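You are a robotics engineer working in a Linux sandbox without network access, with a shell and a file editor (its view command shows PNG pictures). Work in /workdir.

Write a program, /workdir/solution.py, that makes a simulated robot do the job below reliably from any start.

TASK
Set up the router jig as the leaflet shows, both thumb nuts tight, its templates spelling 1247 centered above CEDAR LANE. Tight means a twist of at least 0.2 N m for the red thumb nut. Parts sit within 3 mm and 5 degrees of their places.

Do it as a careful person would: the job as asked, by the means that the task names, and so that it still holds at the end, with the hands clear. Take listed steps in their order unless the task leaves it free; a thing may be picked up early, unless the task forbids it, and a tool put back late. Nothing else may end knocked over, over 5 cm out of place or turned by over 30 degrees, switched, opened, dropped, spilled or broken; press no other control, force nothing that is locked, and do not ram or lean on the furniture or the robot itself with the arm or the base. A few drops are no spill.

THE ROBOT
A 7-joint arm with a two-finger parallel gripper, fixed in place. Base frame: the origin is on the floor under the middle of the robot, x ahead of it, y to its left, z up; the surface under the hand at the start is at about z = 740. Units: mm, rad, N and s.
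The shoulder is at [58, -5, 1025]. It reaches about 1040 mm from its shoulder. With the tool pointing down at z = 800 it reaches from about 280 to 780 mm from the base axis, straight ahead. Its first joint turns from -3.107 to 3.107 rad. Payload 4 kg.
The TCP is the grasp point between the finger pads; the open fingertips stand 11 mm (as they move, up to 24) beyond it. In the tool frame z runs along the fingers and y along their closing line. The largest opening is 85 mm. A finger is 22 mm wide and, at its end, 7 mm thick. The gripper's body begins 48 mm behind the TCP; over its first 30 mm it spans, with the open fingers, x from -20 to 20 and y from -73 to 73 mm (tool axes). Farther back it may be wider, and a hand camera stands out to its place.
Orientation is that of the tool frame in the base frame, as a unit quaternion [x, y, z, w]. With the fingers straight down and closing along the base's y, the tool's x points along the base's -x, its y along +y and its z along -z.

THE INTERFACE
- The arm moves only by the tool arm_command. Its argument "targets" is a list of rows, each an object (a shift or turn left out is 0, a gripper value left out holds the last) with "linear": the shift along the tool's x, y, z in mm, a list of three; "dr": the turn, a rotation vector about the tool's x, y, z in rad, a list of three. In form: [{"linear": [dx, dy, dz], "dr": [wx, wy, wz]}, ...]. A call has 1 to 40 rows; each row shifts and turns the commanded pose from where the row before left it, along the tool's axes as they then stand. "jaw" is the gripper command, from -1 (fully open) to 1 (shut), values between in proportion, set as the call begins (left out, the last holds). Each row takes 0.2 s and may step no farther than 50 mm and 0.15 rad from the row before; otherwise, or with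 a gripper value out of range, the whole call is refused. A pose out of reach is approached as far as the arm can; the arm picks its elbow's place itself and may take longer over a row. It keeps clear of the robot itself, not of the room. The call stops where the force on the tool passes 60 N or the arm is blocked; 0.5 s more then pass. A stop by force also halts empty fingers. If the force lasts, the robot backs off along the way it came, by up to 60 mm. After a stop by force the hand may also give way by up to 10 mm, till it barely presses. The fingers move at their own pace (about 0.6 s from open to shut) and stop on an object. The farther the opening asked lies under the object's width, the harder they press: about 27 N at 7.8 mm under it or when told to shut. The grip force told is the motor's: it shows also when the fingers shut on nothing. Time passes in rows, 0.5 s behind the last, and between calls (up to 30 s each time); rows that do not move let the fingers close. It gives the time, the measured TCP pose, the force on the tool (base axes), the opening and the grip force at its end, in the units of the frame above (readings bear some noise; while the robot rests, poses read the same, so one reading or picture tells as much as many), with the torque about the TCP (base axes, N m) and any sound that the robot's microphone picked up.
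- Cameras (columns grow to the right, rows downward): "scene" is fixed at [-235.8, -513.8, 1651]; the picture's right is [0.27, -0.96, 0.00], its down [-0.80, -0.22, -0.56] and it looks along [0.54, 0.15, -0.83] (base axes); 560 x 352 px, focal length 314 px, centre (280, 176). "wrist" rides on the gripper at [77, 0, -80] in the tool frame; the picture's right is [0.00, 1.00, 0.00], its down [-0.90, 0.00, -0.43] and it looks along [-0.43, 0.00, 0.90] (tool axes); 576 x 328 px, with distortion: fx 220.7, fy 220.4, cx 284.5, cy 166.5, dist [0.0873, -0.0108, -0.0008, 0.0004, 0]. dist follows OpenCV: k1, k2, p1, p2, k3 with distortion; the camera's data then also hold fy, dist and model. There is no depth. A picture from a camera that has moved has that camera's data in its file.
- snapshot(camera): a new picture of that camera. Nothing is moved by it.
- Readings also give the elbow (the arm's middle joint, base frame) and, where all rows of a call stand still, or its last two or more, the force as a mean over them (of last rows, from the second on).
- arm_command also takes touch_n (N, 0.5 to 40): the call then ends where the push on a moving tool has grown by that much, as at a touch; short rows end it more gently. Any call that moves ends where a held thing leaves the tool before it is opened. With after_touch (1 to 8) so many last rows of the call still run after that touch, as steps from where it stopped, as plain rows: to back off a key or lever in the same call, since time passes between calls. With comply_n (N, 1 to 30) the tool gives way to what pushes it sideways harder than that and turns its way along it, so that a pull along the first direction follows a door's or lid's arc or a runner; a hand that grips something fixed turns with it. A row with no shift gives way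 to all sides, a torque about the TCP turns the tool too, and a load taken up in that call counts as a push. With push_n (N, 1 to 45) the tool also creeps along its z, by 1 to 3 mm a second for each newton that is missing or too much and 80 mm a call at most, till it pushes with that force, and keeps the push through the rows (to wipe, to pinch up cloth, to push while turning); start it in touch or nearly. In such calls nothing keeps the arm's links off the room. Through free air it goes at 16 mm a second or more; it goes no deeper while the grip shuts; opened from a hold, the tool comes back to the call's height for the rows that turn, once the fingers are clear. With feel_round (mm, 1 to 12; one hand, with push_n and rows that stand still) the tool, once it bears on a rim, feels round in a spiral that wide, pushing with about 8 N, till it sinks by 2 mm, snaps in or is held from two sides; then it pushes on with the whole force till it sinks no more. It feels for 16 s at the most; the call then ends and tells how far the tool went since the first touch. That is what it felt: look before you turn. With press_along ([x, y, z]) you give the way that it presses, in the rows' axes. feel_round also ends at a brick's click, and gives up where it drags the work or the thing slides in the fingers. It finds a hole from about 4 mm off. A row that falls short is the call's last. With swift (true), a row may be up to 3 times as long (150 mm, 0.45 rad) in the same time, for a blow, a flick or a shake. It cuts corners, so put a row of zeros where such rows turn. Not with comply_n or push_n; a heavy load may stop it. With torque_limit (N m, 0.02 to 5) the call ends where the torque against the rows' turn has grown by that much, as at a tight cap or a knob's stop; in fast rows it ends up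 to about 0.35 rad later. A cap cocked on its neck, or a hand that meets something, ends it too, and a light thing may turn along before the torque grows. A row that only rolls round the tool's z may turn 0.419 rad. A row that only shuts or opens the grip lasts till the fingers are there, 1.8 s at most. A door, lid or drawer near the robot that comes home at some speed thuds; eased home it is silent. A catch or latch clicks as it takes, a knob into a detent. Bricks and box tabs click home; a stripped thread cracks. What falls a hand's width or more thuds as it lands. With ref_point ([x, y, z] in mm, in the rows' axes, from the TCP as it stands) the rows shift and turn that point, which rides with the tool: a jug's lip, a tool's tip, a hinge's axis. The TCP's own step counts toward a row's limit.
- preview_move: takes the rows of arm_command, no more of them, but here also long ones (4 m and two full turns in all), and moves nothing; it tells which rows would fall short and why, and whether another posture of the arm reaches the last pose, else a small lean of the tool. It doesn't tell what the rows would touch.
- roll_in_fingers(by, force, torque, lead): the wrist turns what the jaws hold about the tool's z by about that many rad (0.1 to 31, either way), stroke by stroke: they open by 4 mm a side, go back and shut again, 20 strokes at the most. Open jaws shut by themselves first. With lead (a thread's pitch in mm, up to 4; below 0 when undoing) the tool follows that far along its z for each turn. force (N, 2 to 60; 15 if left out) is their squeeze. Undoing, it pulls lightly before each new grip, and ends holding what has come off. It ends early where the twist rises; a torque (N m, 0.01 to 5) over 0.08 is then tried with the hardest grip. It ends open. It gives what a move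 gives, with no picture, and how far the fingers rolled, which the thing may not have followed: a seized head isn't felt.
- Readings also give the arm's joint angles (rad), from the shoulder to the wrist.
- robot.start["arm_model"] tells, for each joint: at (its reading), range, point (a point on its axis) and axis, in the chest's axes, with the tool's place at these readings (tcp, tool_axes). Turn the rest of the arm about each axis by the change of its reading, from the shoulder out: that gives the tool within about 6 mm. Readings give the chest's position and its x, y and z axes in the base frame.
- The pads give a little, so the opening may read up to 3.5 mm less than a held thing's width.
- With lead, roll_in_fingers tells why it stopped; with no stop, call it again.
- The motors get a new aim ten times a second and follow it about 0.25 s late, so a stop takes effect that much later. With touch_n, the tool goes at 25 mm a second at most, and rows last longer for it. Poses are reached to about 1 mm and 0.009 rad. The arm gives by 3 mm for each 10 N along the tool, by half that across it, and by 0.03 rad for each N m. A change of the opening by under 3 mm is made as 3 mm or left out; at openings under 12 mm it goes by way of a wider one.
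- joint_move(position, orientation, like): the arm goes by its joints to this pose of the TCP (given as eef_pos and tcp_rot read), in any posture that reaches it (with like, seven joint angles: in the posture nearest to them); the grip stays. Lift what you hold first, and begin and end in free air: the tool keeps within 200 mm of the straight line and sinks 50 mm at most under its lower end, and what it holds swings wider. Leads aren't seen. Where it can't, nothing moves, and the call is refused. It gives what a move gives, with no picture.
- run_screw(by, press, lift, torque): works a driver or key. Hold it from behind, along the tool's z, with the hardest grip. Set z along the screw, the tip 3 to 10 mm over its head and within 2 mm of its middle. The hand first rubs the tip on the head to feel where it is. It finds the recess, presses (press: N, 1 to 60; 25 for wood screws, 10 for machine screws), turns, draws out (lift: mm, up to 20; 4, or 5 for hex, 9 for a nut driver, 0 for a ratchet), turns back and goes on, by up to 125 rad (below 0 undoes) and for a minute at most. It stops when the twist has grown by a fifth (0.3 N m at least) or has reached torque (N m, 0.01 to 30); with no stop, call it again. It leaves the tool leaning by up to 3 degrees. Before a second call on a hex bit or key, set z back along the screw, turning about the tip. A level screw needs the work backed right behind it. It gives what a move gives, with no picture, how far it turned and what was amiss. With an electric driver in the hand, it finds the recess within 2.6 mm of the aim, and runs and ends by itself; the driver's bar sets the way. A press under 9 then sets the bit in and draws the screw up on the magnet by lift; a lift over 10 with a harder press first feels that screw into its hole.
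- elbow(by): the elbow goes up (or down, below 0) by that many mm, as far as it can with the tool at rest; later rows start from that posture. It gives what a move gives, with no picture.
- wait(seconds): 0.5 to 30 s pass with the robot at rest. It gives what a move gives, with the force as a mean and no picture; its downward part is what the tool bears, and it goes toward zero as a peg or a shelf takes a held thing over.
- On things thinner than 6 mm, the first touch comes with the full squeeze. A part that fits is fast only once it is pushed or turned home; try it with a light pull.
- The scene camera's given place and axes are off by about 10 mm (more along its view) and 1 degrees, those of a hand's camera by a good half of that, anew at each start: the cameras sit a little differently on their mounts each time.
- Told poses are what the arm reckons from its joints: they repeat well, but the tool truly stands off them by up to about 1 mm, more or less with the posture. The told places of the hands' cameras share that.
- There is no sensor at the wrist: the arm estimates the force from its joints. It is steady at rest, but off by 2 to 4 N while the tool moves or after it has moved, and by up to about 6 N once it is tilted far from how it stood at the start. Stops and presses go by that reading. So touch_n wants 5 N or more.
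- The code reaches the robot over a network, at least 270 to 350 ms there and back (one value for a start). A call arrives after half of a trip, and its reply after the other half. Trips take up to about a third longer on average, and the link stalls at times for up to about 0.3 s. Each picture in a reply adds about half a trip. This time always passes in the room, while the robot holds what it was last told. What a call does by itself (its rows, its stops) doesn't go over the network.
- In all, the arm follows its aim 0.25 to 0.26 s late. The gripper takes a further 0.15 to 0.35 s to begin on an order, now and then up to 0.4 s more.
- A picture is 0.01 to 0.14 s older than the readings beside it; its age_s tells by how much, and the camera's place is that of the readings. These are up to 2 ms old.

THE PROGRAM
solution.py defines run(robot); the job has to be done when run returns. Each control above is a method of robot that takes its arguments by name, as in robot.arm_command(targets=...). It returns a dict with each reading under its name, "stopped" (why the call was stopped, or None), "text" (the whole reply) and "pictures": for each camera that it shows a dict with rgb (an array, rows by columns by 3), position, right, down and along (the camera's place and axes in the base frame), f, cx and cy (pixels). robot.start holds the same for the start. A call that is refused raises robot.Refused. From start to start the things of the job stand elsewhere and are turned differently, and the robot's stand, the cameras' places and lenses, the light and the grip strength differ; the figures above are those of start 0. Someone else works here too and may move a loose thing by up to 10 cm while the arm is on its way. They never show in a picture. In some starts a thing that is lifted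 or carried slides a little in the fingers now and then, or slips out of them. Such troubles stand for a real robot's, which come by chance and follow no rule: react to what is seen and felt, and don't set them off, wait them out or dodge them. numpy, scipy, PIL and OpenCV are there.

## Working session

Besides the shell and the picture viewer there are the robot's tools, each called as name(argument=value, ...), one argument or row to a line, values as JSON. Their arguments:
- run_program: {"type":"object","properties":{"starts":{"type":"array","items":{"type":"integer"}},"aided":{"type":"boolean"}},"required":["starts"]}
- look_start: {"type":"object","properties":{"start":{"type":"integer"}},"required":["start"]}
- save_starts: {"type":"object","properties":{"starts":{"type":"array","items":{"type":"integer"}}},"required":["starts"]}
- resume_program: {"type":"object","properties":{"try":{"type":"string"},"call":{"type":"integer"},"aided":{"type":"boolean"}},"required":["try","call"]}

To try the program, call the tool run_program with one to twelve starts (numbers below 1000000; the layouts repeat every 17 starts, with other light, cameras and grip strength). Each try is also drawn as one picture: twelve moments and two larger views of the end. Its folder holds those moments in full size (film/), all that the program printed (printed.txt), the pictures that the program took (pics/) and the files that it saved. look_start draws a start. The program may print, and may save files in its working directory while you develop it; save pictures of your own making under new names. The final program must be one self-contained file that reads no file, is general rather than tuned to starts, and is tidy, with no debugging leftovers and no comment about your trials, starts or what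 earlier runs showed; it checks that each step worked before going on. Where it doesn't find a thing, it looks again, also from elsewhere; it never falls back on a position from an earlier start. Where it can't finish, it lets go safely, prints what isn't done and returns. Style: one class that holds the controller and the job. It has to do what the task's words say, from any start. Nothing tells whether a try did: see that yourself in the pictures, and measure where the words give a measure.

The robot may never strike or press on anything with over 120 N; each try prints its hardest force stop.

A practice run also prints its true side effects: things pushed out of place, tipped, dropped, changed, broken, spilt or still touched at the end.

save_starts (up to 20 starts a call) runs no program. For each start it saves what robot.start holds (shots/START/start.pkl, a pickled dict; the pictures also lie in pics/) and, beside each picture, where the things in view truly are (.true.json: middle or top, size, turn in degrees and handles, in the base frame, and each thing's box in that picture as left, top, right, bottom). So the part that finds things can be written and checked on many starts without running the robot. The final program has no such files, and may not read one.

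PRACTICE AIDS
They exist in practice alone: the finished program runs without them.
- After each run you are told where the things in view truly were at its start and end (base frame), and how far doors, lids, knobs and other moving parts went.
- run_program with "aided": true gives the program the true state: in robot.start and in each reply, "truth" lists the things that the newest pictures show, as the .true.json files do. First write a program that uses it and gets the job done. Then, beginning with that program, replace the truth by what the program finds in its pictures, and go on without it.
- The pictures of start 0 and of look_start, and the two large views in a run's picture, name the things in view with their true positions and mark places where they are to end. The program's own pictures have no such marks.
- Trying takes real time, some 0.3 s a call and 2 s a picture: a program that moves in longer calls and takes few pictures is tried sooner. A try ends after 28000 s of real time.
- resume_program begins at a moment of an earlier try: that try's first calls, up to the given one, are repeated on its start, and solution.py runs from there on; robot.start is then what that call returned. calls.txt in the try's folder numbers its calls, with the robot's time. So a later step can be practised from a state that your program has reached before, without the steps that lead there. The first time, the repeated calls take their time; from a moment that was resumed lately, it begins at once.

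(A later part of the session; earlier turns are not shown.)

```bash
cd /workdir && cat src/c_vision.py
```

```text
    # ------------------------------------------------------------------------------------ pictures

    def view_of(self, picture, opening=None):
        """A picture with its lens and pose; one from the hand also knows the tool's pose and opening."""
        told = frame(picture["position"], squared_up([picture[k] for k in ("right", "down", "along")]))
        lens = (picture["f"], picture.get("fy", picture["f"]), picture["cx"], picture["cy"])
        image = cv2.GaussianBlur(np.asarray(picture["rgb"], np.float32), (0, 0), 0.5)
        tool = None if opening is None else told @ inverse(self.mount)
        return Record(image=image, lens=lens, dist=picture.get("dist", np.zeros(5)), told=told, tool=tool,
                      opening=opening, stray=np.eye(4))

    def eye(self, view):
        return view.told if view.tool is None else view.told @ self.mount_error @ view.stray

    def project(self, view, points, eye=None):
        local = carry(inverse(self.eye(view) if eye is None else eye), points)
        x, y = np.moveaxis(np.clip(local[..., :2] / np.maximum(local[..., 2:], 1e-3), -1.6, 1.6), -1, 0)
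        k1, k2, p1, p2, k3 = view.dist
        fx, fy, cx, cy = view.lens
        r = x * x + y * y
        gain = 1 + r * (k1 + r * (k2 + r * k3))
        return np.stack([fx * (x * gain + 2 * p1 * x * y + p2 * (r + 2 * x * x)) + cx,
                         fy * (y * gain + p1 * (r + 2 * y * y) + 2 * p2 * x * y) + cy], -1)

    def in_sight(self, view, points):
        """Which points lie in the picture and are not hidden by the hand."""
        pixels = self.project(view, points)
        seen = np.all((pixels > 2) & (pixels < np.array(view.image.shape[1::-1]) - 3), -1)
        if view.tool is not None:
            eye = (self.mount @ self.mount_error)[:3, 3]
            rays = (carry(inverse(view.tool), points) - eye + 1e-9).astype(np.float32)
            slack = 0.0 if self.calibrated else 8.0
            for low, high in hand_boxes(view.opening):
                a, b = (low - slack - eye) / rays, (high + slack - eye) / rays
                enter, leave = np.minimum(a, b).max(-1), np.maximum(a, b).min(-1)
                seen &= (enter > leave) | (enter > 1) | (leave < 0)
        return seen

    @staticmethod
    def sample(view, pixels):
        where = pixels.astype(np.float32).reshape(-1, pixels.shape[-2], 2)
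        colours = cv2.remap(view.image, where, None, cv2.INTER_CUBIC, borderMode=cv2.BORDER_REPLICATE)
        return np.maximum(colours, 0).reshape(*pixels.shape[:-1], 3)

    def colours(self, view, points):
        """The colours that the view shows at a grid of points, and which of them are in sight."""
        return self.sample(view, self.project(view, points)), self.in_sight(view, points)

    # ------------------------------------------------------------------------------- fitting edges

    def match_edges(self, kind, pose, view, reach, span):
        """Find a thing's edges, up to span along its x, within reach pixels of where the pose puts them.

        Gives each edge's offset in pixels, how far to trust it, and how a small twist of the thing or of
        the camera would move it.
        """
        def pixel(local):
            return self.project(view, carry(pose, local))

        form, to_eye = SHAPES[kind], inverse(self.eye(view)) @ pose
        eye = inverse(to_eye)[:3, 3]
        edges = np.vstack([EDGES[kind], peg_edges(kind, eye)])
        edges = edges[(np.abs(edges[:, 0]) < span) & (norm(edges[:, :3] - eye) < 1.7 * eye[2])]
        for margin in (-1.5, 1.5):
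            edges = edges[self.in_sight(view, carry(pose, edges[:, :3] + margin * edges[:, 3:6]))]
        if not len(edges):
            return np.zeros((0, 15))
        points, normals, sort = edges[:, :3], edges[:, 3:6], edges[:, 6]
        centres = pixel(points)
        slopes = np.stack([pixel(points + 0.01 * axis) - centres for axis in np.eye(3)], -1) / 0.01
        along = np.einsum("nij,nj->ni", slopes, np.cross((0, 0, 1.0), normals))
        along /= np.maximum(norm(along), 1e-9)[:, None]
        across = along[:, ::-1] * (1, -1)
        across *= np.sign(np.einsum("ni,nij,nj->n", across, slopes, normals))[:, None]
        gains = np.einsum("ni,nij->nj", across, slopes)

        # Where the wall below a rim shows, the top stands out by being brighter; a sliver of wall blurs the edge.
        wall = np.where(sort == RIM, -gains[:, 2] * form.thick, 0)
        tint = np.select([(sort == PEG)[:, None, None], ((sort == HOLE) | (wall > 3))[:, None, None]],
                         [np.array(form.peg_tint), 0.5], form.tint)
        steps = np.arange(-reach - 1, reach + 1.01, 0.25)
        line = centres[:, None] + across[:, None] * steps[:, None]
        width = np.where(sort == RIM, 1.2, 0.4)[:, None, None] * along[:, None]
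        profile = sum(self.sample(view, line + k * width) for k in (-1, 0, 1)) / 3
        fall = np.einsum("nsc,nkc->nsk", profile[:, :-4] - profile[:, 4:], tint).max(-1)
        steps = steps[2:-2]
        peaks = (fall[:, 1:-1] >= fall[:, :-2]) & (fall[:, 1:-1] > fall[:, 2:])
        merit = np.where(peaks, fall[:, 1:-1], 0) * np.exp(-0.5 * (steps[1:-1] / reach) ** 2)
        best, each = merit.argmax(1) + 1, np.arange(len(points))
        before, top, after = (fall[each, best + k] for k in (-1, 0, 1))
        offset = steps[best] + 0.125 * (before - after) / np.minimum(before - 2 * top + after, -1e-6)
        strength = np.where(merit.max(1) > 1.0, top, 0.0)
        trust = strength ** 2 / (strength ** 2 + 36) * np.select([sort == HOLE, wall > 3, wall > 0.4], [20, 2, .2], 5)
        seen_gains = gains @ to_eye[:3, :3].T
        return np.c_[np.where(strength > 0, offset, 9.0), trust, sort, gains, np.cross(points, gains),
                     -seen_gains, -np.cross(carry(to_eye, points), seen_gains)]

    def fit(self, kind, pose, views, reaches=(5, 3, 2, 1.5), spread=(20, 20, 5, .3, .3, .5), span=np.inf):
        """Fit a thing to its edges in the views; spread is how far each of its six freedoms may be off.

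        Each sort of edge may also seem swollen or shrunk. Gives the pose, the share of each sort of edge
        that agrees with it, as a score the share of the outline in the worst view, and the last linear system.
        """
        start, stiffness = pose, 1 / np.square([*spread, .3, .3, .3])
        for reach in reaches:
            matches = [self.match_edges(kind, pose, view, reach, span) for view in views]
            found = np.vstack(matches)
            if len(found) < 12:
                return Record(pose=pose, shares=np.zeros(3), score=0.0)
            offset, trust, sorts = found[:, 0], found[:, 1], found[:, 2:3] == (RIM, HOLE, PEG)
            slopes = np.c_[found[:, 3:9], sorts]
            gone = inverse(start) @ pose
            gone, step = np.r_[gone[:3, 3], turn_of(gone), 0, 0, 0], np.zeros(9)
            for scale in np.geomspace(reach, max(0.35, reach / 6), 6):
                weight = trust / (1 + ((offset - slopes @ step) / scale) ** 2) ** 2
                system = (slopes.T * weight) @ slopes + np.diag(stiffness)
                step = np.linalg.solve(system, (slopes.T * weight) @ offset - stiffness * gone)
            pose = pose @ frame(step[:3], step[3:6])
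        rest = offset - slopes @ step
        agree, outline = np.abs(rest) < 0.7, sorts[:, RIM if SHAPES[kind].faces else PEG]
        sources = np.repeat(np.arange(len(views)), [len(match) for match in matches])
        scores = [agree[some].mean() for some in (outline & (sources == k) for k in range(len(views))) if some.sum() > 9]
        return Record(pose=pose, shares=agree @ sorts.astype(float) / np.maximum(sorts.sum(0), 1),
                      score=min(scores, default=0.0), swell=step[6:], rest=rest, weight=weight, slopes=slopes,
                      camera_slopes=found[:, 9:], system=system, sources=sources)

    def measure(self, kind, pose, views, reaches=(6, 4, 3, 2)):
        """Fit a part that lies by itself, and most likely level."""
        pose, level = levelled(kind, self.fit(kind, pose, views, reaches, (20, 20, 10, .2, .2, .3)).pose)
        return self.fit(kind, pose, views, (2, 1.5), (5, 5, 5, *np.where(level[::-1], .0003, .1), .1))

    # ------------------------------------------------------------------------------- finding parts

    def plan_view(self, view, height, pixel=1.0):
        """The level plane at that height as the view shows it: its points, colours and what is in sight."""
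        eye = self.eye(view)
        above = eye[2, 3] - height
        middle = eye[:2, 3] + eye[:2, 2] * 0.5 * above
        span = np.arange(-1.25 * above, 1.25 * above, pixel)
        points = grid(middle[0] + span, middle[1] + span, height)
        seen = self.in_sight(view, points[::3, ::3]).astype(np.uint8)
        seen = cv2.erode(np.kron(seen, np.ones((3, 3), np.uint8))[:len(span), :len(span)], np.ones((5, 5)))
        return Record(points=points, image=self.sample(view, self.project(view, points)), seen=seen > 0)

    @staticmethod
    def dark_spots(plan, radius, least=0.15):
        """Round dark spots of about that radius: their places, and the colours around them."""
        smooth = cv2.GaussianBlur(plan.image, (0, 0), 0.8)
        bright = smooth.max(-1) + 6
        shifts = np.round(ring((0, 0), radius + 1.7, 8)[0][:, :2]).astype(int)
        around = np.sort([np.roll(bright, shift, (0, 1)) for shift in shifts], 0)[1]
        depth = np.where(plan.seen, 1 - cv2.GaussianBlur(bright, (0, 0), radius / 2.5) / around, 0)
        rows, columns = np.nonzero((depth > least) & (depth == cv2.dilate(depth, np.ones((7, 7)))))
        size = len(bright)
        colours = np.median([smooth[(rows + r) % size, (columns + c) % size] for r, c in shifts], 0)
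        return plan.points[rows, columns], colours.reshape(-1, 3)

    @staticmethod
    def hole_pairs(spots, kind, slack):
        """The level poses that put a part's two end holes on two of the spots."""
        first, last = np.array(SHAPES[kind].holes, float)[[0, -1]]
        gaps = norm(spots[:, None] - spots[None])
        own = np.arctan2(*(last - first)[::-1])
        return [flat(*(spots[i] + spots[j]) / 2, np.arctan2(*(spots[j] - spots[i])[1::-1]) - own)
                for i, j in np.argwhere(np.triu(np.abs(gaps - norm(last - first)) < slack))]

    def read_glyph(self, kind, pose, view):
        """The sign on a template: how well it matches, the sign, and the template's upright pose."""
        colours, seen = self.colours(view, carry(pose, FACE_POINTS))
        if seen.mean() < 0.7:
            return 0.0, None, pose
        bright = colours.max(-1)
        face = (bright / (cv2.blur(cv2.dilate(bright, np.ones((13, 13))), (13, 13)) + 1))[seen]
        face = (face - face.mean()) / (face.std() + 1e-6)
        readings = [(float(np.mean(face * (model[seen] - model[seen].mean())) / model[seen].std()), sign, pose @ turn)
                    for sign in GLYPHS if sign.isdigit() == (kind == "digit")
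                    for model, turn in ((FACES[sign], np.eye(4)), (FACES[sign][::-1, ::-1], HALF_TURN))]
        return max(readings, key=lambda reading: reading[0])

    def find_templates(self, view, plan):
        spots, colours = self.dark_spots(plan, SHAPES["digit"].bore)
        warmth = (colours[:, 0] - colours[:, 2]) / (colours.max(1) + 1)
        found = []
        for kind, which in (("digit", warmth < -0.15), ("letter", warmth > 0.3)):
            guesses = [self.read_glyph(kind, pose, view) for pose in self.hole_pairs(spots[which], kind, 8)]
            for match, _, pose in sorted(guesses, key=lambda guess: -guess[0]):
                if match > 0.3 and all(norm(pose[:2, 3] - other.pose[:2, 3]) > 25 for other in found):
                    fitted = self.fit(kind, pose, [view], (4, 4, 3, 2, 1.5), (20, 20, 12, .3, .3, .5))
                    match, sign, pose = self.read_glyph(kind, fitted.pose, view)
                    if match > 0.75 and fitted.score > 0.4:
                        found.append(Record(kind=kind, sign=sign, pose=pose, score=match, view=view))
        return found

    def find_strips(self, kinds, views, plans):
        """The rails or clamp bars in the views, found by their end holes and tried by their edges."""
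        def grey(colours):
            return np.ptp(colours, axis=-1) < 0.25 * (colours.max(-1) + 10)

        form, spots = SHAPES[kinds[0]], []
        for view, plan in zip(views, plans):
            places, colours = self.dark_spots(plan, form.bore, 0.3)
            spots += [Record(place=place, view=view, off=norm(place - self.eye(view)[:3, 3]))
                      for place in places[grey(colours)]]
        spots = [spot for spot in spots if not any(
            other.off < spot.off and other.view is not spot.view and norm(other.place - spot.place) < 6 for other in spots)]
        found, reach = [], form.holes[-1][0]
        for guess in self.hole_pairs(np.reshape([spot.place for spot in spots], (-1, 3)), kinds[0], reach / 6):
            line = carry(guess, grid(np.linspace(-reach, reach, 40), [0.0]))
            ends = [min(spots, key=lambda spot: norm(spot.place - end)).view for end in line[0, [0, -1]]]
            ends = ends[:1] if ends[0] is ends[1] else ends
            if np.mean(np.concatenate([grey(colours[seen]) for colours, seen in
                                       (self.colours(view, line) for view in ends)])) < 0.8:
                continue
            for kind in kinds:
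                fitted = self.fit(kind, guess, ends, (5, 4, 3, 2, 1.5), (20, 20, 20, .1, .15, .5))
                if fitted.score > 0.5 and fitted.shares[HOLE] > (0.65 if kind in RAILS else 0.8):
                    found.append(Record(kind=kind, sign=None, pose=fitted.pose, score=fitted.shares.sum()))
        return found

    def find_nuts(self, view, plan):
        red, green, blue = np.moveaxis(plan.image, -1, 0)
        mask = np.uint8((red > 2.6 * green + 10) & (red > 2 * blue + 10) & (green < 1.5 * blue + 15) & plan.seen)
        _, _, boxes, middles = cv2.connectedComponentsWithStats(cv2.morphologyEx(mask, cv2.MORPH_OPEN, np.ones((5, 5))))
        found = []
        for box, middle in zip(boxes[1:], middles[1:]):
            if 250 < box[4] < 1500:
                guess = frame(plan.points[0, 0] + (*middle, 5))
                fitted = self.fit("thumb nut", guess, [view], (6, 4, 3, 2, 1.5), (20, 20, 5, .2, .2, .01))
                if fitted.score > 0.5 and fitted.shares[HOLE] > 0.5:
                    found.append(Record(kind="thumb nut", sign=None, pose=fitted.pose, score=fitted.score))
        return found

    def find_parts(self, views, levels):
        """The parts in the views whose tops lie near one of the levels, the best find for each."""
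        found, kept = [], []
        for level in levels:
            plans = [self.plan_view(view, level) for view in views]
            if self.count(self.placed, RAILS) < 3:
                found += self.find_strips(RAILS, views, plans)
            for view, plan in zip(views, plans):
                found += self.find_templates(view, plan) + self.find_nuts(view, plan)
                found += self.find_strips(("clamp bar",), [view], [plan])
        for part in sorted(found, key=lambda part: -part.score):
            if self.table < part.pose[2, 3] < self.table + 90 and not any(self.alike(part, other) for other in kept):
                kept.append(Record(kind=part.kind, sign=part.sign, pose=levelled(part.kind, part.pose)[0]))
        return kept

    @staticmethod
    def alike(part, other):
        """Whether two finds may be of one thing."""
        kin = part.kind == other.kind or {part.kind, other.kind} in (set(RAILS), set(TEMPLATES))
        offset = carry(inverse(other.pose), part.pose[:3, 3])[:2]
        return kin and np.all(np.abs(offset) < np.divide(SHAPES[other.kind].size, 2) + 2)

    @staticmethod
    def count(parts, kinds):
        return sum(part.kind in kinds for part in parts)

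    def find_bed(self, view):
        """The bed's rough pose and how well it matches: a broad board of light wood on a green base."""
        span = np.arange(-1000, 1000, 5.0)
        colours, seen = self.colours(view, grid(span, span, TABLE_Z + JIG_HEIGHT))
        red, green, blue = np.moveaxis(colours * seen[..., None], -1, 0)
        wood = np.clip((red - blue) / np.median(view.image) - 0.2, 0, 0.3) / 0.3 * (green > 0.55 * red)
        base = np.clip((green - red) / (green + red + 10) - 0.04, 0, 0.06) / 0.06
        near = np.hypot(*np.meshgrid(span, span)) < 850
        best = (-1.0, None)
        for yaw in np.radians(np.arange(0, 180, 3)):
            x, y = np.abs(np.moveaxis(carry(flat(yaw=-yaw), grid(span[148:253], span[148:253])), -1, 0))[:2]
            board, beside = (x < 222) & (y < 70), (x < 240) & (y < 105) & ((x > 228) | (y > 80))
            board, beside = (np.float32(mask / mask.sum()) for mask in (board, beside))
            match = (cv2.filter2D(wood, -1, board - beside) + cv2.filter2D(base, -1, beside)) * near
            row, column = np.unravel_index(match.argmax(), match.shape)
            if match[row, column] > best[0]:
                best = (match[row, column], flat(span[column], span[row], TABLE_Z + JIG_HEIGHT, yaw))
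        match, pose = best
        return match, pose if pose[:2, 1] @ pose[:2, 3] > 0 else pose @ HALF_TURN

    # --------------------------------------------------------------------- calibrating the camera

    def calibrate(self, views):
        """Find how the hand camera truly sits, from templates that are seen from several sides."""
        groups = []
        for view in views:
            for part in self.find_templates(view, self.plan_view(view, self.table + MAT_HEIGHT + THICK)):
                group = next((g for g in groups if g[0].sign == part.sign and gap(g[0].pose, part.pose) < 55), None)
                groups.append([part]) if group is None else group.append(part)
        groups = [group for group in groups if len(group) > 2]
        if len(groups) < 4:
            raise Failed("too few templates are in sight to calibrate the camera")
        in_camera = [[(part.view.told, carry(inverse(self.eye(part.view)), holes_of(part))) for part in group]
                     for group in groups]

        def scatter(error):
            mount_error = frame(error[:3], error[3:] / 200)
            places = [np.array([carry(told @ mount_error, holes) for told, holes in finds]) for finds in in_camera]
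            return np.concatenate([(place - np.median(place, 0)).ravel() for place in places] + [error / 30])

        error = least_squares(scatter, np.zeros(6), loss="soft_l1").x
        firsts = [inverse(self.eye(group[0].view)) @ group[0].pose for group in groups]
        self.mount_error, self.calibrated = frame(error[:3], error[3:] / 200), True
        marks = [Record(kind=group[0].kind, pose=self.eye(group[0].view) @ first,
                        views=[part.view for part in group]) for group, first in zip(groups, firsts)]
        self.refine_mount(marks, (6, 4, 3), (3, 2), (2, 1.5))
        self.table = np.median([mark.pose[2, 3] for mark in marks]) - MAT_HEIGHT - THICK
        return marks

    def refine_mount(self, marks, *rounds):
        """Fit the camera's mount and the marks' poses to all their edges at once.

        Each view may also stray a little by itself, as the arm never stands just where it reckons.
        """
        views = list({id(view): view for mark in marks for view in mark.views}.values())
        stiffness = 1 / np.square([10, 10, 10, .05, .05, .05] + [.2, .2, .2, .0006, .0006, .0006] * len(views))
        for reaches in rounds:
            strays = np.ravel([np.zeros(6)] + [np.r_[view.stray[:3, 3], turn_of(view.stray)] for view in views])
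            system, pull = np.diag(stiffness), -stiffness * strays
            fits = [self.fit(mark.kind, mark.pose, mark.views, reaches) for mark in marks]
            for mark, fitted in zip(marks, fits):
                mark.pose = fitted.pose
                if fitted.score > 0.3:
                    shares = np.array([[True] + [view is other for other in views] for view in mark.views])
                    slopes = (shares[fitted.sources, :, None] * fitted.camera_slopes[:, None]).reshape(-1, len(pull))
                    shared = (slopes.T * fitted.weight) @ fitted.slopes
                    system += (slopes.T * fitted.weight) @ slopes - shared @ np.linalg.solve(fitted.system, shared.T)
                    pull += (slopes.T * fitted.weight) @ fitted.rest
            steps = [frame(step[:3], step[3:]) for step in np.linalg.solve(system, pull).reshape(-1, 6)]
            self.mount_error = self.mount_error @ steps[0]
            for view, step in zip(views, steps[1:]):
                view.stray = view.stray @ step
        if np.median([fitted.shares[HOLE] for fitted in fits]) < 0.75:
            raise Failed("the views do not agree on how the camera sits")
```

```bash
cd /workdir && cat src/d_move.py
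```

```text
    # -------------------------------------------------------------------------------------- moving

    def call(self, control, **arguments):
        """Use one of the robot's controls; gives why it stopped, if it did."""
        self.state = getattr(self.robot, control)(**arguments)
        return self.state["stopped"]

    def tool(self):
        return frame(self.state["eef_pos"], Rotation.from_quat(self.state["tcp_rot"]).as_matrix())

    def bearing(self, pose):
        """The direction in which a pose lies from the arm's first joint, and its distance."""
        offset = (pose[:3, 3] - self.chest - self.arm["point"][0])[:2]
        return np.arctan2(offset[1], offset[0]), norm(offset)

    def chain(self, angles):
        """The tool's pose at these joint angles, and how each joint moves it."""
        moved, axes, points = frame(self.chest), [], []
        for axis, point, angle in zip(np.array(self.arm["axis"]), self.arm["point"], angles - self.arm["at"]):
            axes.append(moved[:3, :3] @ axis)
            points.append(carry(moved, point))
            moved = moved @ frame(point, axis * angle) @ frame(np.negative(point))
        tool = moved @ frame(self.arm["tcp"], squared_up(self.arm["tool_axes"]))
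        return tool, np.c_[np.cross(axes, tool[:3, 3] - points), axes]

    def posture(self, pose):
        """The joint angles that reach a pose with the elbow up, and how far they stay from their limits."""
        bearing = self.bearing(pose)[0]
        angles = np.array([bearing, 0.6, 0, 1.5, 0, 1.0, wrap(yaw_of(pose) - bearing)])
        free, scale = [0, 1, 3, 4, 5, 6], np.array([1, 1, 1, 300, 300, 300.0])
        for _ in range(25):
            tool, slopes = self.chain(angles)
            miss, slopes = np.r_[pose[:3, 3] - tool[:3, 3], turn_of(pose @ inverse(tool))] * scale, slopes[free] * scale
            if norm(miss) < 0.5:
                angles[6] = wrap(angles[6])
                low, high = np.transpose(self.arm["range"])
                return angles, min(*(angles - low), *(high - angles), angles[3] - 0.3)
            step = np.linalg.solve(slopes @ slopes.T + 25 * np.eye(6), slopes @ miss)
            angles[free] += step * min(1, 0.5 / np.abs(step).max())
        return angles, -1.0

    def near_leaflet(self, pose):
        x, y, z = carry(inverse(self.jig) @ pose, hand_points(WIDE_OPEN)).T
        return np.any((np.abs(x) < 260) & (y > 120 + 0.65 * (z + JIG_HEIGHT)))

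    def within_reach(self, pose):
        return not self.near_leaflet(pose) and self.posture(pose)[1] > 0.06

    def follow(self, poses, **options):
        """Move the tool through the poses, a row each; gives why it stopped, if it did."""
        for first in range(0, len(poses), 40):
            rows = []
            for pose in poses[first:first + 40]:
                step = inverse(self.aim) @ pose
                rows.append({"linear": step[:3, 3].tolist(), "dr": turn_of(step).tolist()})
                self.aim = frame(pose[:3, 3], squared_up(pose[:3, :3].T))
            stopped = self.call("arm_command", targets=rows, **options)
            if stopped:
                self.aim = self.tool()
                return stopped
        return None

    def move(self, poses, **options):
        """Follow poses through free air."""
        stopped = self.follow(poses, **options)
        if stopped:
            raise Failed(f"a move was stopped: {stopped}")

    def set_opening(self, opening):
        self.follow([self.aim], jaw=1 - 2 * opening / WIDE_OPEN)

    def raised(self, pose, opening):
        """The pose, lifted as far as the hand and what it holds need to pass over everything."""
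        points = hand_points(round(opening))
        if self.held:
            points = np.vstack([points, corners_of(Record(kind=self.held.kind, pose=self.held.grip))])
        return nudged(pose, (0, 0, max(0.0, self.jig[2, 3] + CRUISE - carry(pose, points)[:, 2].min())))

    def travel(self, goal, opening=None):
        """Go up, across and down to the goal; empty fingers take the given opening once they are up."""
        jaw = {"jaw": 1 - 2 * opening / WIDE_OPEN} if opening and abs(opening - self.state["width"]) > 2 else {}
        narrowest = min(self.state["width"], opening or WIDE_OPEN)
        start, end = self.raised(self.aim, narrowest), self.raised(goal, narrowest)
        turns = self.posture(end)[0] - self.state["joint angles"]
        straight = gap(start, end) < 300 and np.abs(turns[[0, 2, 4, 6]]).max() < 0.45
        if not straight:
            way = [self.chain(self.state["joint angles"] + part * turns)[0] for part in np.linspace(0, 1, 12)]
            if any(self.near_leaflet(pose) for pose in way[1:-1]):
                self.travel(frame(carry(self.jig, (0, -80, way[6][2, 3] - self.jig[2, 3])), way[6][:3, :3]))
                return self.travel(goal, opening)
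            heights = [pose[2, 3] - self.raised(nudged(pose, (0, 0, -1000)), narrowest)[2, 3] for pose in way]
            sag = (np.linspace(heights[0], heights[-1], 12) - heights).max()
            start, end = (self.raised(nudged(pose, (0, 0, -sag)), narrowest) for pose in (self.aim, goal))
            start, end = (nudged(pose, (0, 0, sag)) for pose in (start, end))
        up = between(self.aim, start) + [start] if gap(start, self.aim) > 2 else []
        if up and (jaw or not straight):
            self.move(up[:-1])
            up = []
        if straight:
            self.move(up + between(start, end, 35) + [end] * int(gap(end, goal) > 2) + between(end, goal), **jaw)
        else:
            self.go_by_joints(end)
            if gap(end, goal) > 2 or jaw:
                self.move(between(end, goal), **jaw)

    def go_by_joints(self, goal):
        stopped = self.call("joint_move", position=goal[:3, 3].tolist(), like=self.posture(goal)[0].tolist(),
                            orientation=Rotation.from_matrix(goal[:3, :3]).as_quat().tolist())
        self.aim = self.tool() if stopped else goal
        if stopped:
            raise Failed(f"a move was stopped: {stopped}")

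    def settle(self, goal, arm, tolerance):
        """Bring the tool to the goal so that points at that arm from it are within tolerance, as seen from above.

        The robot ends each move a little off and ignores very short ones, so it goes aside and comes anew.
        """
        turn_errors, shift_errors = [], []
        for _ in range(20):
            turn, shift = turn_of(self.tool() @ inverse(goal)), self.tool()[:3, 3] - goal[:3, 3]
            if abs(turn[2]) * arm > tolerance or norm(turn) > 0.012:
                turn_errors.append(turn_of(self.tool() @ inverse(self.aim)))
                turned = nudged(goal, turn=-np.sum(turn_errors, 0) / (len(turn_errors) + 2))
                aside = nudged(turned, turn=(0, 0, 0.025))
                self.move(between(self.aim, aside, 10) + [aside, turned])
            elif norm(shift[:2]) > tolerance or abs(shift[2]) > 1.5:
                shift_errors.append(self.tool()[:3, 3] - self.aim[:3, 3])
                shifted = frame(goal[:3, 3] - np.sum(shift_errors, 0) / (len(shift_errors) + 2), self.aim[:3, :3])
                self.move([nudged(shifted, aside) for aside in ((4, 0, 2), (4, 0, 2), (0, 4, 2), (0, 4, 2), (0, 0, 0))])
            else:
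                return

    # ------------------------------------------------------------------------------------- looking

    def snapshot(self):
        reply = self.robot.snapshot(camera="wrist")
        return self.view_of(reply["pictures"]["wrist"], self.state["width"])

    def look(self, point, height, heading, lean=0.2, back=0.0):
        """A view from that height over a point, or from as near as the arm gets.

        The camera is on the hand's side toward heading and stands back along that line; lean lifts it.
        """
        bearing, reach = self.bearing(frame(point))
        inward = np.sign(520 - reach) * np.array([np.cos(bearing), np.sin(bearing), 0])
        for shift, turn in product((0, 40, 80, 130, 200), (0, np.pi, np.pi / 2, -np.pi / 2)):
            turned = flat(yaw=heading + turn) @ FINGERS_DOWN @ frame(turn=(0, lean, 0))
            place = carry(flat(*point, heading + turn), (back, 0, height)) + shift * inward
            goal = frame(place - carry(turned, (self.mount @ self.mount_error)[:3, 3]), turned[:3, :3])
            goal = self.raised(goal, WIDE_OPEN)
            if self.within_reach(goal):
                self.travel(goal, WIDE_OPEN)
                return self.snapshot()
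        raise Failed("a place to look from is out of reach")

    def look_over(self, x, y, z, height, heading, **options):
        """The same, for a point and heading in the jig's frame."""
        return self.look(carry(self.jig, (x, y, z)), height, yaw_of(self.jig) + heading, **options)

    def note(self, views, *levels):
        """Bring the list of loose parts up to date with the views."""
        def plain(point):
            return any(self.in_sight(view, point + [(8, 8, 0), (8, -8, 0), (-8, 8, 0), (-8, -8, 0)]).all()
                       and norm((point - self.eye(view)[:3, 3])[:2]) < 0.8 * (self.eye(view)[2, 3] - point[2])
                       for view in views)

        found = [part for part in self.find_parts(views, levels or (self.table + 20, self.table + 55))
                 if not any(self.alike(part, other) and part.sign == other.sign for other in self.placed)]
        self.loose = found + [old for old in self.loose if not any(self.alike(old, part) for part in found)
                              and not all(plain(hole) for hole in holes_of(old))]

    def look_along(self, part, reach, height):
        """A view from over each end of a part, with the hand turned no more than it must be."""
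        heading = yaw_of(self.aim) + wrap(2 * (yaw_of(part.pose) - yaw_of(self.aim))) / 2
        ends = sorted(carry(part.pose, [(-reach, 0, 0), (reach, 0, 0)]), key=lambda end: norm(end - self.aim[:3, 3]))
        return [self.look(end, height, heading) for end in ends]

    def look_around(self, part):
        """See where a part has got to."""
        self.note(self.look_along(part, POST_X if part.kind in RAILS else 55, FAR))

    def survey(self):
        """Find the jig, calibrate the hand camera over the templates, and list the loose parts."""
        match, self.jig = self.find_bed(self.view_of(self.robot.start["pictures"]["scene"]))
        overview = self.look_over(0, 0, 0, FAR + 40, np.pi / 2)
        match, self.jig = self.find_bed(overview)
        views, wide, ends = [], [], []
        for side in (-1, 1):
            out, x = np.pi * (side < 0), side * 365
            wide += [self.look_over(side * far, y, -20, FAR, out) for far, y in ((190, -150), (340, -80), (470, -20))]
            views += [wide[-2], self.look_over(x, -65, -20, 230, np.pi / 2 - side * 0.6, lean=0.6, back=-40),
                      self.look_over(x, -65, -20, NEAR, np.pi / 2, lean=-0.1, back=50),
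                      self.look_over(x, -65, -20, 190, out + np.pi, lean=0.4)]
            ends += [self.look_over(x, 0, 0, NEAR, out + np.pi) for x in (side * POST_X, -side * POST_X)]
        marks = self.calibrate(views)
        self.jig = self.fit("bed", self.find_bed(overview)[1], [overview], (12, 8, 5, 3, 2), LEVEL).pose
        self.refine_mount(marks + [Record(kind="bed", pose=self.jig, views=ends)], (5, 3, 2), (2, 1.5), (1.5,))
        fitted = self.fit("bed", self.jig, ends, spread=LEVEL)
        if fitted.score < 0.6:
            raise Failed("the bed is not where it seemed to be")
        self.jig = fitted.pose
        self.note(wide, self.table + 21)
```

```bash
cd /workdir && cat src/e_job.py src/z_run.py; cat harness.py; cat show.py; cat mk.sh lg.sh; cat solution.py
```

```text
    # --------------------------------------------------------------------------- choosing a grip

    def room(self, points, others):
        """The least distance from the points to the table, the bed and the other parts."""
        least = points[:, 2].min() - self.table + 3
        for other in others + [Record(kind="bed", pose=self.jig)]:
            local, boxes = carry(inverse(other.pose), points), BOXES[other.kind]
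            local = local[np.all((local > boxes[:, 0].min(0) - 6) & (local < boxes[:, 1].max(0) + 6), 1), None]
            if len(local):
                least = min(least, np.maximum(boxes[:, 0] - local, local - boxes[:, 1]).max(-1).min())
        return least

    def grips(self, part, across):
        """The ways to grip a part, or to grip it across, each with its cost."""
        width = SHAPES[part.kind].size[not across]
        turns = ANY_TURN if part.kind == "thumb nut" else np.array([0, np.pi]) + across * np.pi / 2
        shifts = (0, 3, -3, 6, -6, 9, -9) if part.kind in TEMPLATES else (0, 20, -20) if part.kind == "clamp bar" else (0,)
        others = [other for other in self.loose + self.placed if other is not part and gap(other.pose, part.pose) < 350]
        floor = corners_of(part)[:, 2].min() + 1.2
        for turn, lean, shift, play in product(turns, (0, .2, -.2, .35, .5, .65), shifts, (4, 2)):
            opening = width + 2 * play
            hold = (flat(shift, 0, 11 * np.sin(abs(lean)) - GRIP_DEPTH, turn) @ FINGERS_DOWN
                    @ frame(turn=(0, lean, 0)) @ frame((0, 0, -fingertip(width))))
            fingers = np.vstack([skin(box, 99) for box in hand_boxes(opening)[:2]])
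            sunk = floor - carry(part.pose @ hold, fingers + (0, 0, fingertip(width) - fingertip(opening)))[:, 2].min()
            hold = flat(z=max(0.0, sunk)) @ hold
            tool = part.pose @ hold
            room = self.room(carry(tool, hand_points(opening)), others)
            outward = abs(carry(inverse(self.jig) @ tool, (100, 0, -90))[0])
            cost = (8 * abs(lean) + 0.2 * min(abs(shift), 10) + 0.7 * (4 - play) + max(0.0, sunk)
                    + 3 * max(0.0, 2 - room) + 0.1 * max(0.0, outward - 520))
            yield Record(hold=hold, width=width, opening=opening, room=room, cost=cost)

    def plan(self, part, target, across=False):
        """Choose a grip that the arm reaches at both ends; a part that looks the same turned may be set turned."""
        def wrist(tool):
            return wrap(yaw_of(tool) - self.bearing(tool)[0])

        turns = (0,) if part.sign else ANY_TURN if part.kind == "thumb nut" else (0, np.pi)
        ways = []
        for way, turn in product(self.grips(part, across), turns):
            end = target @ flat(yaw=turn)
            angles = [wrist(self.aim), wrist(part.pose @ way.hold), wrist(end @ way.hold)]
            swing = norm(turn_of(end @ inverse(part.pose))) if part.kind in RAILS else 0.0
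            ways.append((way.cost + 0.25 * np.abs(np.diff(angles)).sum() + 0.2 * abs(angles[2]) + 3 * swing, way, end))
        for _, way, end in sorted(ways, key=lambda entry: entry[0]):
            start, finish = part.pose @ way.hold, end @ way.hold
            if all(self.within_reach(tool) for tool in (
                    start, self.raised(start, way.width), finish, nudged(finish, (0, 0, 40)))):
                if self.room(carry(finish, hand_points(way.width + 7)), self.placed) > 0.5:
                    return Record(**vars(way), target=end)
        raise Failed("the arm does not reach it")

    # ---------------------------------------------------------------------------- handling a part

    def find(self, kind, sign, near):
        """The nearest loose part of that kind; the bench is searched if none is known."""
        views, places = [], [(x, y) for y, way in ((-150, 1), (30, -1), (-280, 1)) for x in way * np.linspace(-520, 520, 9)]
        while True:
            known = [part for part in self.loose if (part.kind, part.sign) == (kind, sign)]
            if known:
                return min(known, key=lambda part: gap(part.pose, near))
            if not places:
                raise Failed("it is nowhere to be seen")
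            views = views[-4 * (kind in RAILS) or len(views):] + [self.look_over(*places.pop(0), -20, FAR, np.pi / 2)]
            self.note(views)

    def inspect(self, part, way):
        """Go to just over a part, and measure it and its neighbours from there; gives the part as it is now."""
        above, views = part.pose @ flat(z=40) @ way.hold, []
        if part.kind in RAILS:
            views = [self.look(end, NEAR, yaw_of(above)) for end in holes_of(part)]
        elif part.kind == "thumb nut":
            views = [self.look(part.pose[:3, 3], NEAR, yaw_of(above), back=-30)]
        self.travel(above, way.opening)
        views.append(self.snapshot())
        self.note(views[-1:], part.pose[2, 3])
        seen = [other for other in self.loose if self.alike(part, other)]
        part = seen[0] if seen else part
        self.loose = [other for other in self.loose if other is not part]
        fitted = self.measure(part.kind, part.pose, views)
        if fitted.score < 0.45 or fitted.shares[HOLE] < 0.5:
            self.look_around(part)
            raise Failed("it is no longer where it was")
        self.loose.append(Record(kind=part.kind, sign=part.sign, pose=fitted.pose))
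        return self.loose[-1]

    def fetch(self, kind, sign, target):
        """Find a part, grip it and lift it."""
        part = self.find(kind, sign, target)
        way = self.plan(part, target)
        for _ in range(3):
            part = self.inspect(part, way)
            if (part.kind, part.sign) != (kind, sign):
                raise Failed("another part lies in its place")
            way = self.plan(part, target)
            off = inverse(self.aim) @ part.pose @ flat(z=40) @ way.hold
            if norm(off[:3, 3]) < 25 and norm(turn_of(off)) < 0.4:
                return self.pick(part, way)
        raise Failed("its measures do not agree")

    def pick(self, part, way):
        grasp, above = part.pose @ way.hold, part.pose @ flat(z=THICK + PIN_HEIGHT) @ way.hold
        self.move(between(self.aim, above, 15), jaw=1 - 2 * way.opening / WIDE_OPEN)
        if self.follow(between(self.aim, nudged(self.aim, grasp[:3, 3] - self.tool()[:3, 3]), 3), touch_n=TOUCH):
            short = gap(self.tool(), grasp)
            self.follow(between(self.aim, self.aim @ frame((0, 0, -2))))
            if short > 3:
                raise Failed("the fingers met something")
        self.set_opening(0)
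        if not -4 < self.state["width"] - way.width < 1.5:
            self.set_opening(way.opening)
            raise Failed("the fingers did not close on it")
        grip = between_pads(inverse(self.tool()) @ part.pose, part.kind)
        self.held = Record(kind=part.kind, sign=part.sign, grip=grip, way=way, origin=part.pose)
        self.loose = [other for other in self.loose if other is not part]
        clear = nudged(self.aim, (0, 0, 15))
        self.move(between(self.aim, clear, 5) + between(clear, self.raised(clear, way.width)))

    def in_hand(self):
        """The held part, where it is now."""
        return Record(kind=self.held.kind, sign=self.held.sign, pose=self.tool() @ self.held.grip)

    def check_grip(self):
        """See how the held part lies in the fingers."""
        held = self.held
        if self.state["width"] < held.way.width - 4:
            raise Failed("it slipped out of the fingers")
        view = self.snapshot()
        spread = (3, .5, 2, .0003, .05, .0003 if held.kind == "thumb nut" else .005)
        fitted = self.fit(held.kind, view.tool @ held.grip, [view], (8, 5, 3, 2, 1.5), spread)
        if fitted.score < 0.4:
            raise Failed("it is not seen in the fingers")
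        held.grip = between_pads(inverse(view.tool) @ fitted.pose, held.kind, 0.5)

    def release(self):
        """Open the fingers and lift them off the part; gives the part."""
        part, width, self.held = self.in_hand(), self.held.way.width, None
        self.set_opening(width + 7)
        self.move(between(self.aim, nudged(self.aim, (0, 0, 40)), 10))
        return part

    def line_up(self, target, entry):
        """Hold the part just over the pegs that it is to go on, whose tops are entry above its underside."""
        over = target @ flat(z=entry + 5)
        self.travel(over @ inverse(self.held.grip))
        self.check_grip()
        self.settle(over @ inverse(self.held.grip), np.abs(SHAPES[self.held.kind].holes).max(), 0.35)

    def lower(self, depth):
        """Go down that far, or till something is touched."""
        self.follow(between(self.aim, nudged(self.aim, (0, 0, -depth)), 2.5), touch_n=TOUCH)

    def feel_round(self, width):
        """Press down lightly and feel about for a way in."""
        self.call("arm_command", targets=[{}] * 10, push_n=10, feel_round=width,
                  press_along=(-self.tool()[2, :3]).tolist())
        self.aim = self.tool()

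    def insert(self, target, entry):
        """Lower the held part onto its pegs, feeling for them where it catches."""
        def left():
            return self.in_hand().pose[2, 3] - target[2, 3]

        self.line_up(target, entry)
        sunk = np.inf
        for _ in range(8):
            before = left()
            self.lower(before + 0.5) if sunk > 2 else self.feel_round(2)
            if left() > 2.5:
                self.check_grip()
            if left() < 2.5:
                return
            sunk = before - left()
        raise Failed("it does not go onto its pegs")

    def set_on(self, kind, sign, target, entry):
        for _ in range(3):
            try:
                self.fetch(kind, sign, target)
                break
            except Failed:
                pass
        self.insert(self.held.way.target, entry)
        part = self.release()
        self.measure(kind, part.pose, [self.snapshot()])
        part.pose = target
        self.placed.append(part)

    def work(self):
        self.survey()
        self.set_on("wide rail", None, self.jig @ flat(0, 0, RAIL_TOP), STUD_TOP)
        for y in (POST_Y, -POST_Y):
            self.set_on("narrow rail", None, self.jig @ flat(0, y, RAIL_TOP), DOWEL_TOP)
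        for x in (-POST_X, POST_X):
            self.set_on("clamp bar", None, self.jig @ flat(x, 0, RAIL_TOP + THICK, np.pi / 2), STUD_TOP - THICK)


def run(robot):
    RouterJigJob(robot).work()
"""dev only: logging / recording / checkpoints round the job"""
import pickle,time,os,traceback,copy,gzip
import numpy as np
import job
from job import *
np.set_printoptions(precision=2,suppress=True,linewidth=200)
def ps(p): return '(%.2f %.2f %.2f y%.2f t%.2f)'%(*p[:3,3],np.degrees(yaw_of(p)),np.degrees(tilt_of(p)))
class Rec:
    def __init__(s,robot,log,record=True):
        s.robot=robot; s.start=robot.start; s.Refused=robot.Refused; s.n=0; s.log=log; s.f=open('rec.pkl','wb') if record else None
        if s.f: pickle.dump(('start',{},robot.start),s.f)
    def __getattr__(s,name):
        def f(**k):
            r=getattr(s.robot,name)(**k); s.n+=1
            if s.f: pickle.dump((name,k,r),s.f); s.f.flush()
            o={a:b for a,b in k.items() if a not in('targets','like','orientation','position')}
            if name=='snapshot': s.log('  #%d snap'%s.n)
            else:
                s.log('  #%d %.0fs %s%s %s -> %s F%s T%s w%.1f q3 %.2f q7 %.2f %s'%(s.n,r['time_s'],name,'[%d]'%len(k['targets']) if 'targets' in k else '',{a:(round(b,2) if isinstance(b,float) else b) for a,b in o.items()} or '',r['eef_pos'],r['contact_force'],r['torque'],r['width'],r['joint angles'][2],r['joint angles'][6],
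                  ''))
                if name not in('arm_command','joint_move') or r['stopped'] or 'push_n' in k or 'sound' in r['text']: s.log('     TEXT',' | '.join(l for l in r['text'].split('\n') if l.split(':')[0] not in KNOWN).replace('; the commanded pose now lies on the row\'s line, as far along as the tool got','').replace('the force on the tool changed by as much as was asked','TOUCH'))
            return r
        return f
KNOWN={"joints allow a turn about the tool's z of",'text','time_s','eef_pos','tcp_rot','contact_force','torque','width','finger_force','joint angles','elbow','chest position','chest axes','pictures','truth'}
class Replay:
    class Refused(Exception): pass
    class End(BaseException): pass
    def __init__(s,run):
        s.f=open(run+'/rec.pkl','rb'); s.start=pickle.load(s.f)[2]
    def __getattr__(s,name):
        def f(**k):
            try: n,kk,r=pickle.load(s.f)
            except EOFError: raise Replay.End('eof')
            if n!=name: raise Replay.End('diverged %s %s'%(n,name))
            return r
        return f
def records(run):
    f=open(run+'/rec.pkl','rb'); out=[]
    while True:
        try: out.append(pickle.load(f))
        except EOFError: return out
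def short(x):
    if isinstance(x,np.ndarray) and x.shape==(4,4): return ps(x)
    if isinstance(x,Record):
        d=vars(x)
        if 'image' in d: return 'view'
        return '<'+' '.join('%s'%short(d[k]) if k in('kind','sign','pose') else '%s=%s'%(k,short(d[k])) for k in ('kind','sign','pose','score','shares','swell','hold','opening','room','cost','target') if d.get(k) is not None)+'>'
    if isinstance(x,(list,tuple)): return '['+', '.join(short(y) for y in x)+']'
    if isinstance(x,(float,np.floating)): return '%.2f'%x
    return str(x)
class Dev(RouterJigJob):
    depth=0; quiet=0
    def __init__(s,robot,record=True,out='log.txt'):
        s.out=open(out,'w'); s.t0=time.time(); super().__init__(Rec(robot,s.log,record))
    def log(s,*a): print(' '*s.depth+' '.join(map(str,a)),file=s.out,flush=True)
    def checkpoint(s,tag):
        if getattr(s,'nock',0): return
        d={k:v for k,v in vars(s).items() if k not in('robot','out','t0','state','marks','depth')}
        strip=lambda L:[Record(**{k:v for k,v in vars(p).items() if k not in('views','view')}) for p in L]
        d['loose']=strip(s.loose); d['placed']=strip(s.placed)
        pickle.dump(d,open('ck_%d.pkl'%s.robot.n,'wb')); s.log('CHECKPOINT',s.robot.n,tag,'real %.0fs'%(time.time()-s.t0),'cpu %.0fs'%time.process_time())
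    @classmethod
    def resume(cls,robot,run,n):
        s=cls.__new__(cls); s.out=open('log.txt','w'); s.t0=time.time(); vars(s).update(pickle.load(open('/workdir/runs/%s/ck_%d.pkl'%(run,n),'rb')))
        s.robot=Rec(robot,s.log); s.robot.n=n; s.state=robot.start; return s
def trace(name,args=True,quiet=False,ck=False,extra=None):
    if not hasattr(RouterJigJob,name): return
    def f(s,*a,**k):
        if ck: s.checkpoint(name+' '+short(a[:2]))
        show=not s.quiet
        if show and name!='fit': s.log('>',name,short(a) if args else '')
        s.depth+=1; s.quiet+=quiet
        try: r=getattr(RouterJigJob,name)(s,*a,**k)
        except Failed as e:
            s.log('FAILED in',name,':',e); raise
        finally: s.depth-=1; s.quiet-=quiet
        if show and (r is not None or extra): s.log('<',name,a[0] if name=='fit' else '',short(r) if r is not None else '',extra(s) if extra else '')
        return r
    setattr(Dev,name,f)
mnt=lambda s:'mount %s %s table %.2f'%(s.mount_error[:3,3],np.degrees(turn_of(s.mount_error)),s.table)
for n in ('survey','measure_jig','set_on','screw_on','measure_rails','install','check_all','insert','line_up'): trace(n,ck=True)
for n in ('fetch','find','inspect','look_around','plan','pick','release','lower','feel_round','fit','find_bed','set_aside','seated','put_down','recover','tighten','verify','search','wiggle','turn_over'): trace(n)
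trace('check_grip',extra=lambda s:'grip '+rpy(FINGERS_DOWN@s.held.grip)+' in jig '+rpy(inverse(s.jig)@s.tool()@s.held.grip))
trace('measure',args=False,quiet=True)
trace('settle',extra=lambda s:ps(s.tool()))
trace('note',args=False,quiet=True,extra=lambda s:' '.join('%s(%.0f,%.0f,%.0f,t%.0f)'%(p.sign or p.kind[:2],*(inverse(s.jig)@p.pose)[:3,3],np.degrees(tilt_of(p.pose))) for p in s.loose)); trace('calibrate',args=False,quiet=True,extra=mnt); trace('refine_mount',args=False,quiet=True,extra=mnt)
def offline(run,n):
    """job object at checkpoint n with all views of the run (by call number)"""
    R=records('/workdir/runs/'+run); j=RouterJigJob.__new__(RouterJigJob); vars(j).update(pickle.load(open('/workdir/runs/%s/ck_%d.pkl'%(run,n),'rb')))
    first=int(open('/workdir/runs/%s/log.txt'%run).read().split('#')[1].split()[0])-1
    V={}; st=R[0][2]
    for i,(name,k,r) in enumerate(R):
        if name=='snapshot': V[i+first]=j.view_of(r['pictures']['wrist'],st['width'])
        else: st=r
    j.state=st
    return j,V
def rpy(p):
    a=Rotation.from_matrix(p[:3,:3]).as_euler('ZYX',degrees=True); return '(%.2f %.2f %.2f yaw %.2f pitch %.2f roll %.2f)'%(*p[:3,3],*a)

def replay(run):
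    """rerun the code on the recorded replies, writing checkpoints into the run's folder"""
    os.chdir('/workdir/runs/'+run); j=Dev(Replay('.'),record=False,out='/tmp/replay.txt')
    try: j.work()
    except (Replay.End,Exception) as e: print('ended',repr(e))
    os.chdir('/workdir')
import pickle,cv2,numpy as np,sys
def sheet(ims,cols,out):
    h=max(i.shape[0] for i in ims);w=max(i.shape[1] for i in ims)
    ims=[cv2.copyMakeBorder(i,0,h-i.shape[0],0,w-i.shape[1],0) for i in ims]
    while len(ims)%cols: ims.append(ims[0]*0)
    cv2.imwrite(out,np.vstack([np.hstack(ims[i:i+cols]) for i in range(0,len(ims),cols)]))
if __name__=='__main__':
    S=pickle.load(open(sys.argv[1]+'/shots.pkl','rb')); sc=float(sys.argv[2]); cols=int(sys.argv[3])
    ims=[]
    for i in map(int,sys.argv[4:]):
        im=cv2.resize(S[i]['rgb'][:,:,::-1],None,fx=sc,fy=sc,interpolation=cv2.INTER_CUBIC); cv2.putText(im,str(i)+' '+str(S[i].get('tag','')),(5,22),0,0.7,(0,255,255),2); ims.append(im)
    sheet(ims,cols,'v/a.png')
def crops(items,cols,size=(120,120),zoom=4,out='v/a.png'):
    """items: (run, call, centre px or None)"""
    from harness import records
    ims=[]; C={}
    for run,n,px in items:
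        if run not in C: C[run]=(records('/workdir/runs/'+run),int(open('/workdir/runs/%s/log.txt'%run).read().split('#')[1].split()[0])-1)
        R,first=C[run]; im=np.ascontiguousarray(np.array(R[n-first][2]['pictures']['wrist']['rgb'])[:,:,::-1])
        if px is not None: im=cv2.getRectSubPix(im,size,tuple(map(float,px)))
        im=cv2.resize(im,None,fx=zoom,fy=zoom,interpolation=cv2.INTER_CUBIC); cv2.putText(im,'%s %d'%(run[9:],n),(5,22),0,0.7,(0,255,255),2); ims.append(im)
    sheet(ims,cols,out)
def overlay(j,v,kind,pose,zoom=3,pad=25):
    import job
    from job import carry,inverse,EDGES,peg_edges
    eye=inverse(inverse(j.eye(v))@pose)[:3,3]; E=np.vstack([EDGES[kind],peg_edges(kind,eye)]); P=carry(pose,E[:,:3]); px=j.project(v,P)[j.in_sight(v,P)]
    lo=np.maximum(px.min(0)-pad,0).astype(int); hi=(px.max(0)+pad).astype(int)
    im=np.clip(v.image[lo[1]:hi[1],lo[0]:hi[0],::-1],0,255); im=(255*(im/255)**0.6).astype(np.uint8)
    im=cv2.resize(im,None,fx=zoom,fy=zoom,interpolation=cv2.INTER_CUBIC)
    for p in (px-lo+0.5)*zoom-0.5: cv2.circle(im,(int(p[0]*16),int(p[1]*16)),12,(0,255,0),-1,cv2.LINE_AA,4)
    return im
cd /workdir; cat src/*.py > job.py
#!/bin/sh
# lg.sh RUN [regex]: terse log
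grep -E "${2:-CHECKPOINT.*(set_on|install|screw|end)|FAILED|TEXT|< check_grip|< measure|NUT|Error|< plan|> feel}" /workdir/runs/$1/log.txt | sed 's/^ *//; s/shares=/s/; s/ swell=\[[^]]*\]//; s/ target=.*//' | cut -c1-${3:-170}
import sys; sys.path.insert(0,'/workdir')
from harness import *
def run(robot):
    j=Dev(robot)
    try: j.survey()
    except Exception: traceback.print_exc(file=j.out); traceback.print_exc(limit=-2)
    j.checkpoint('end')
```

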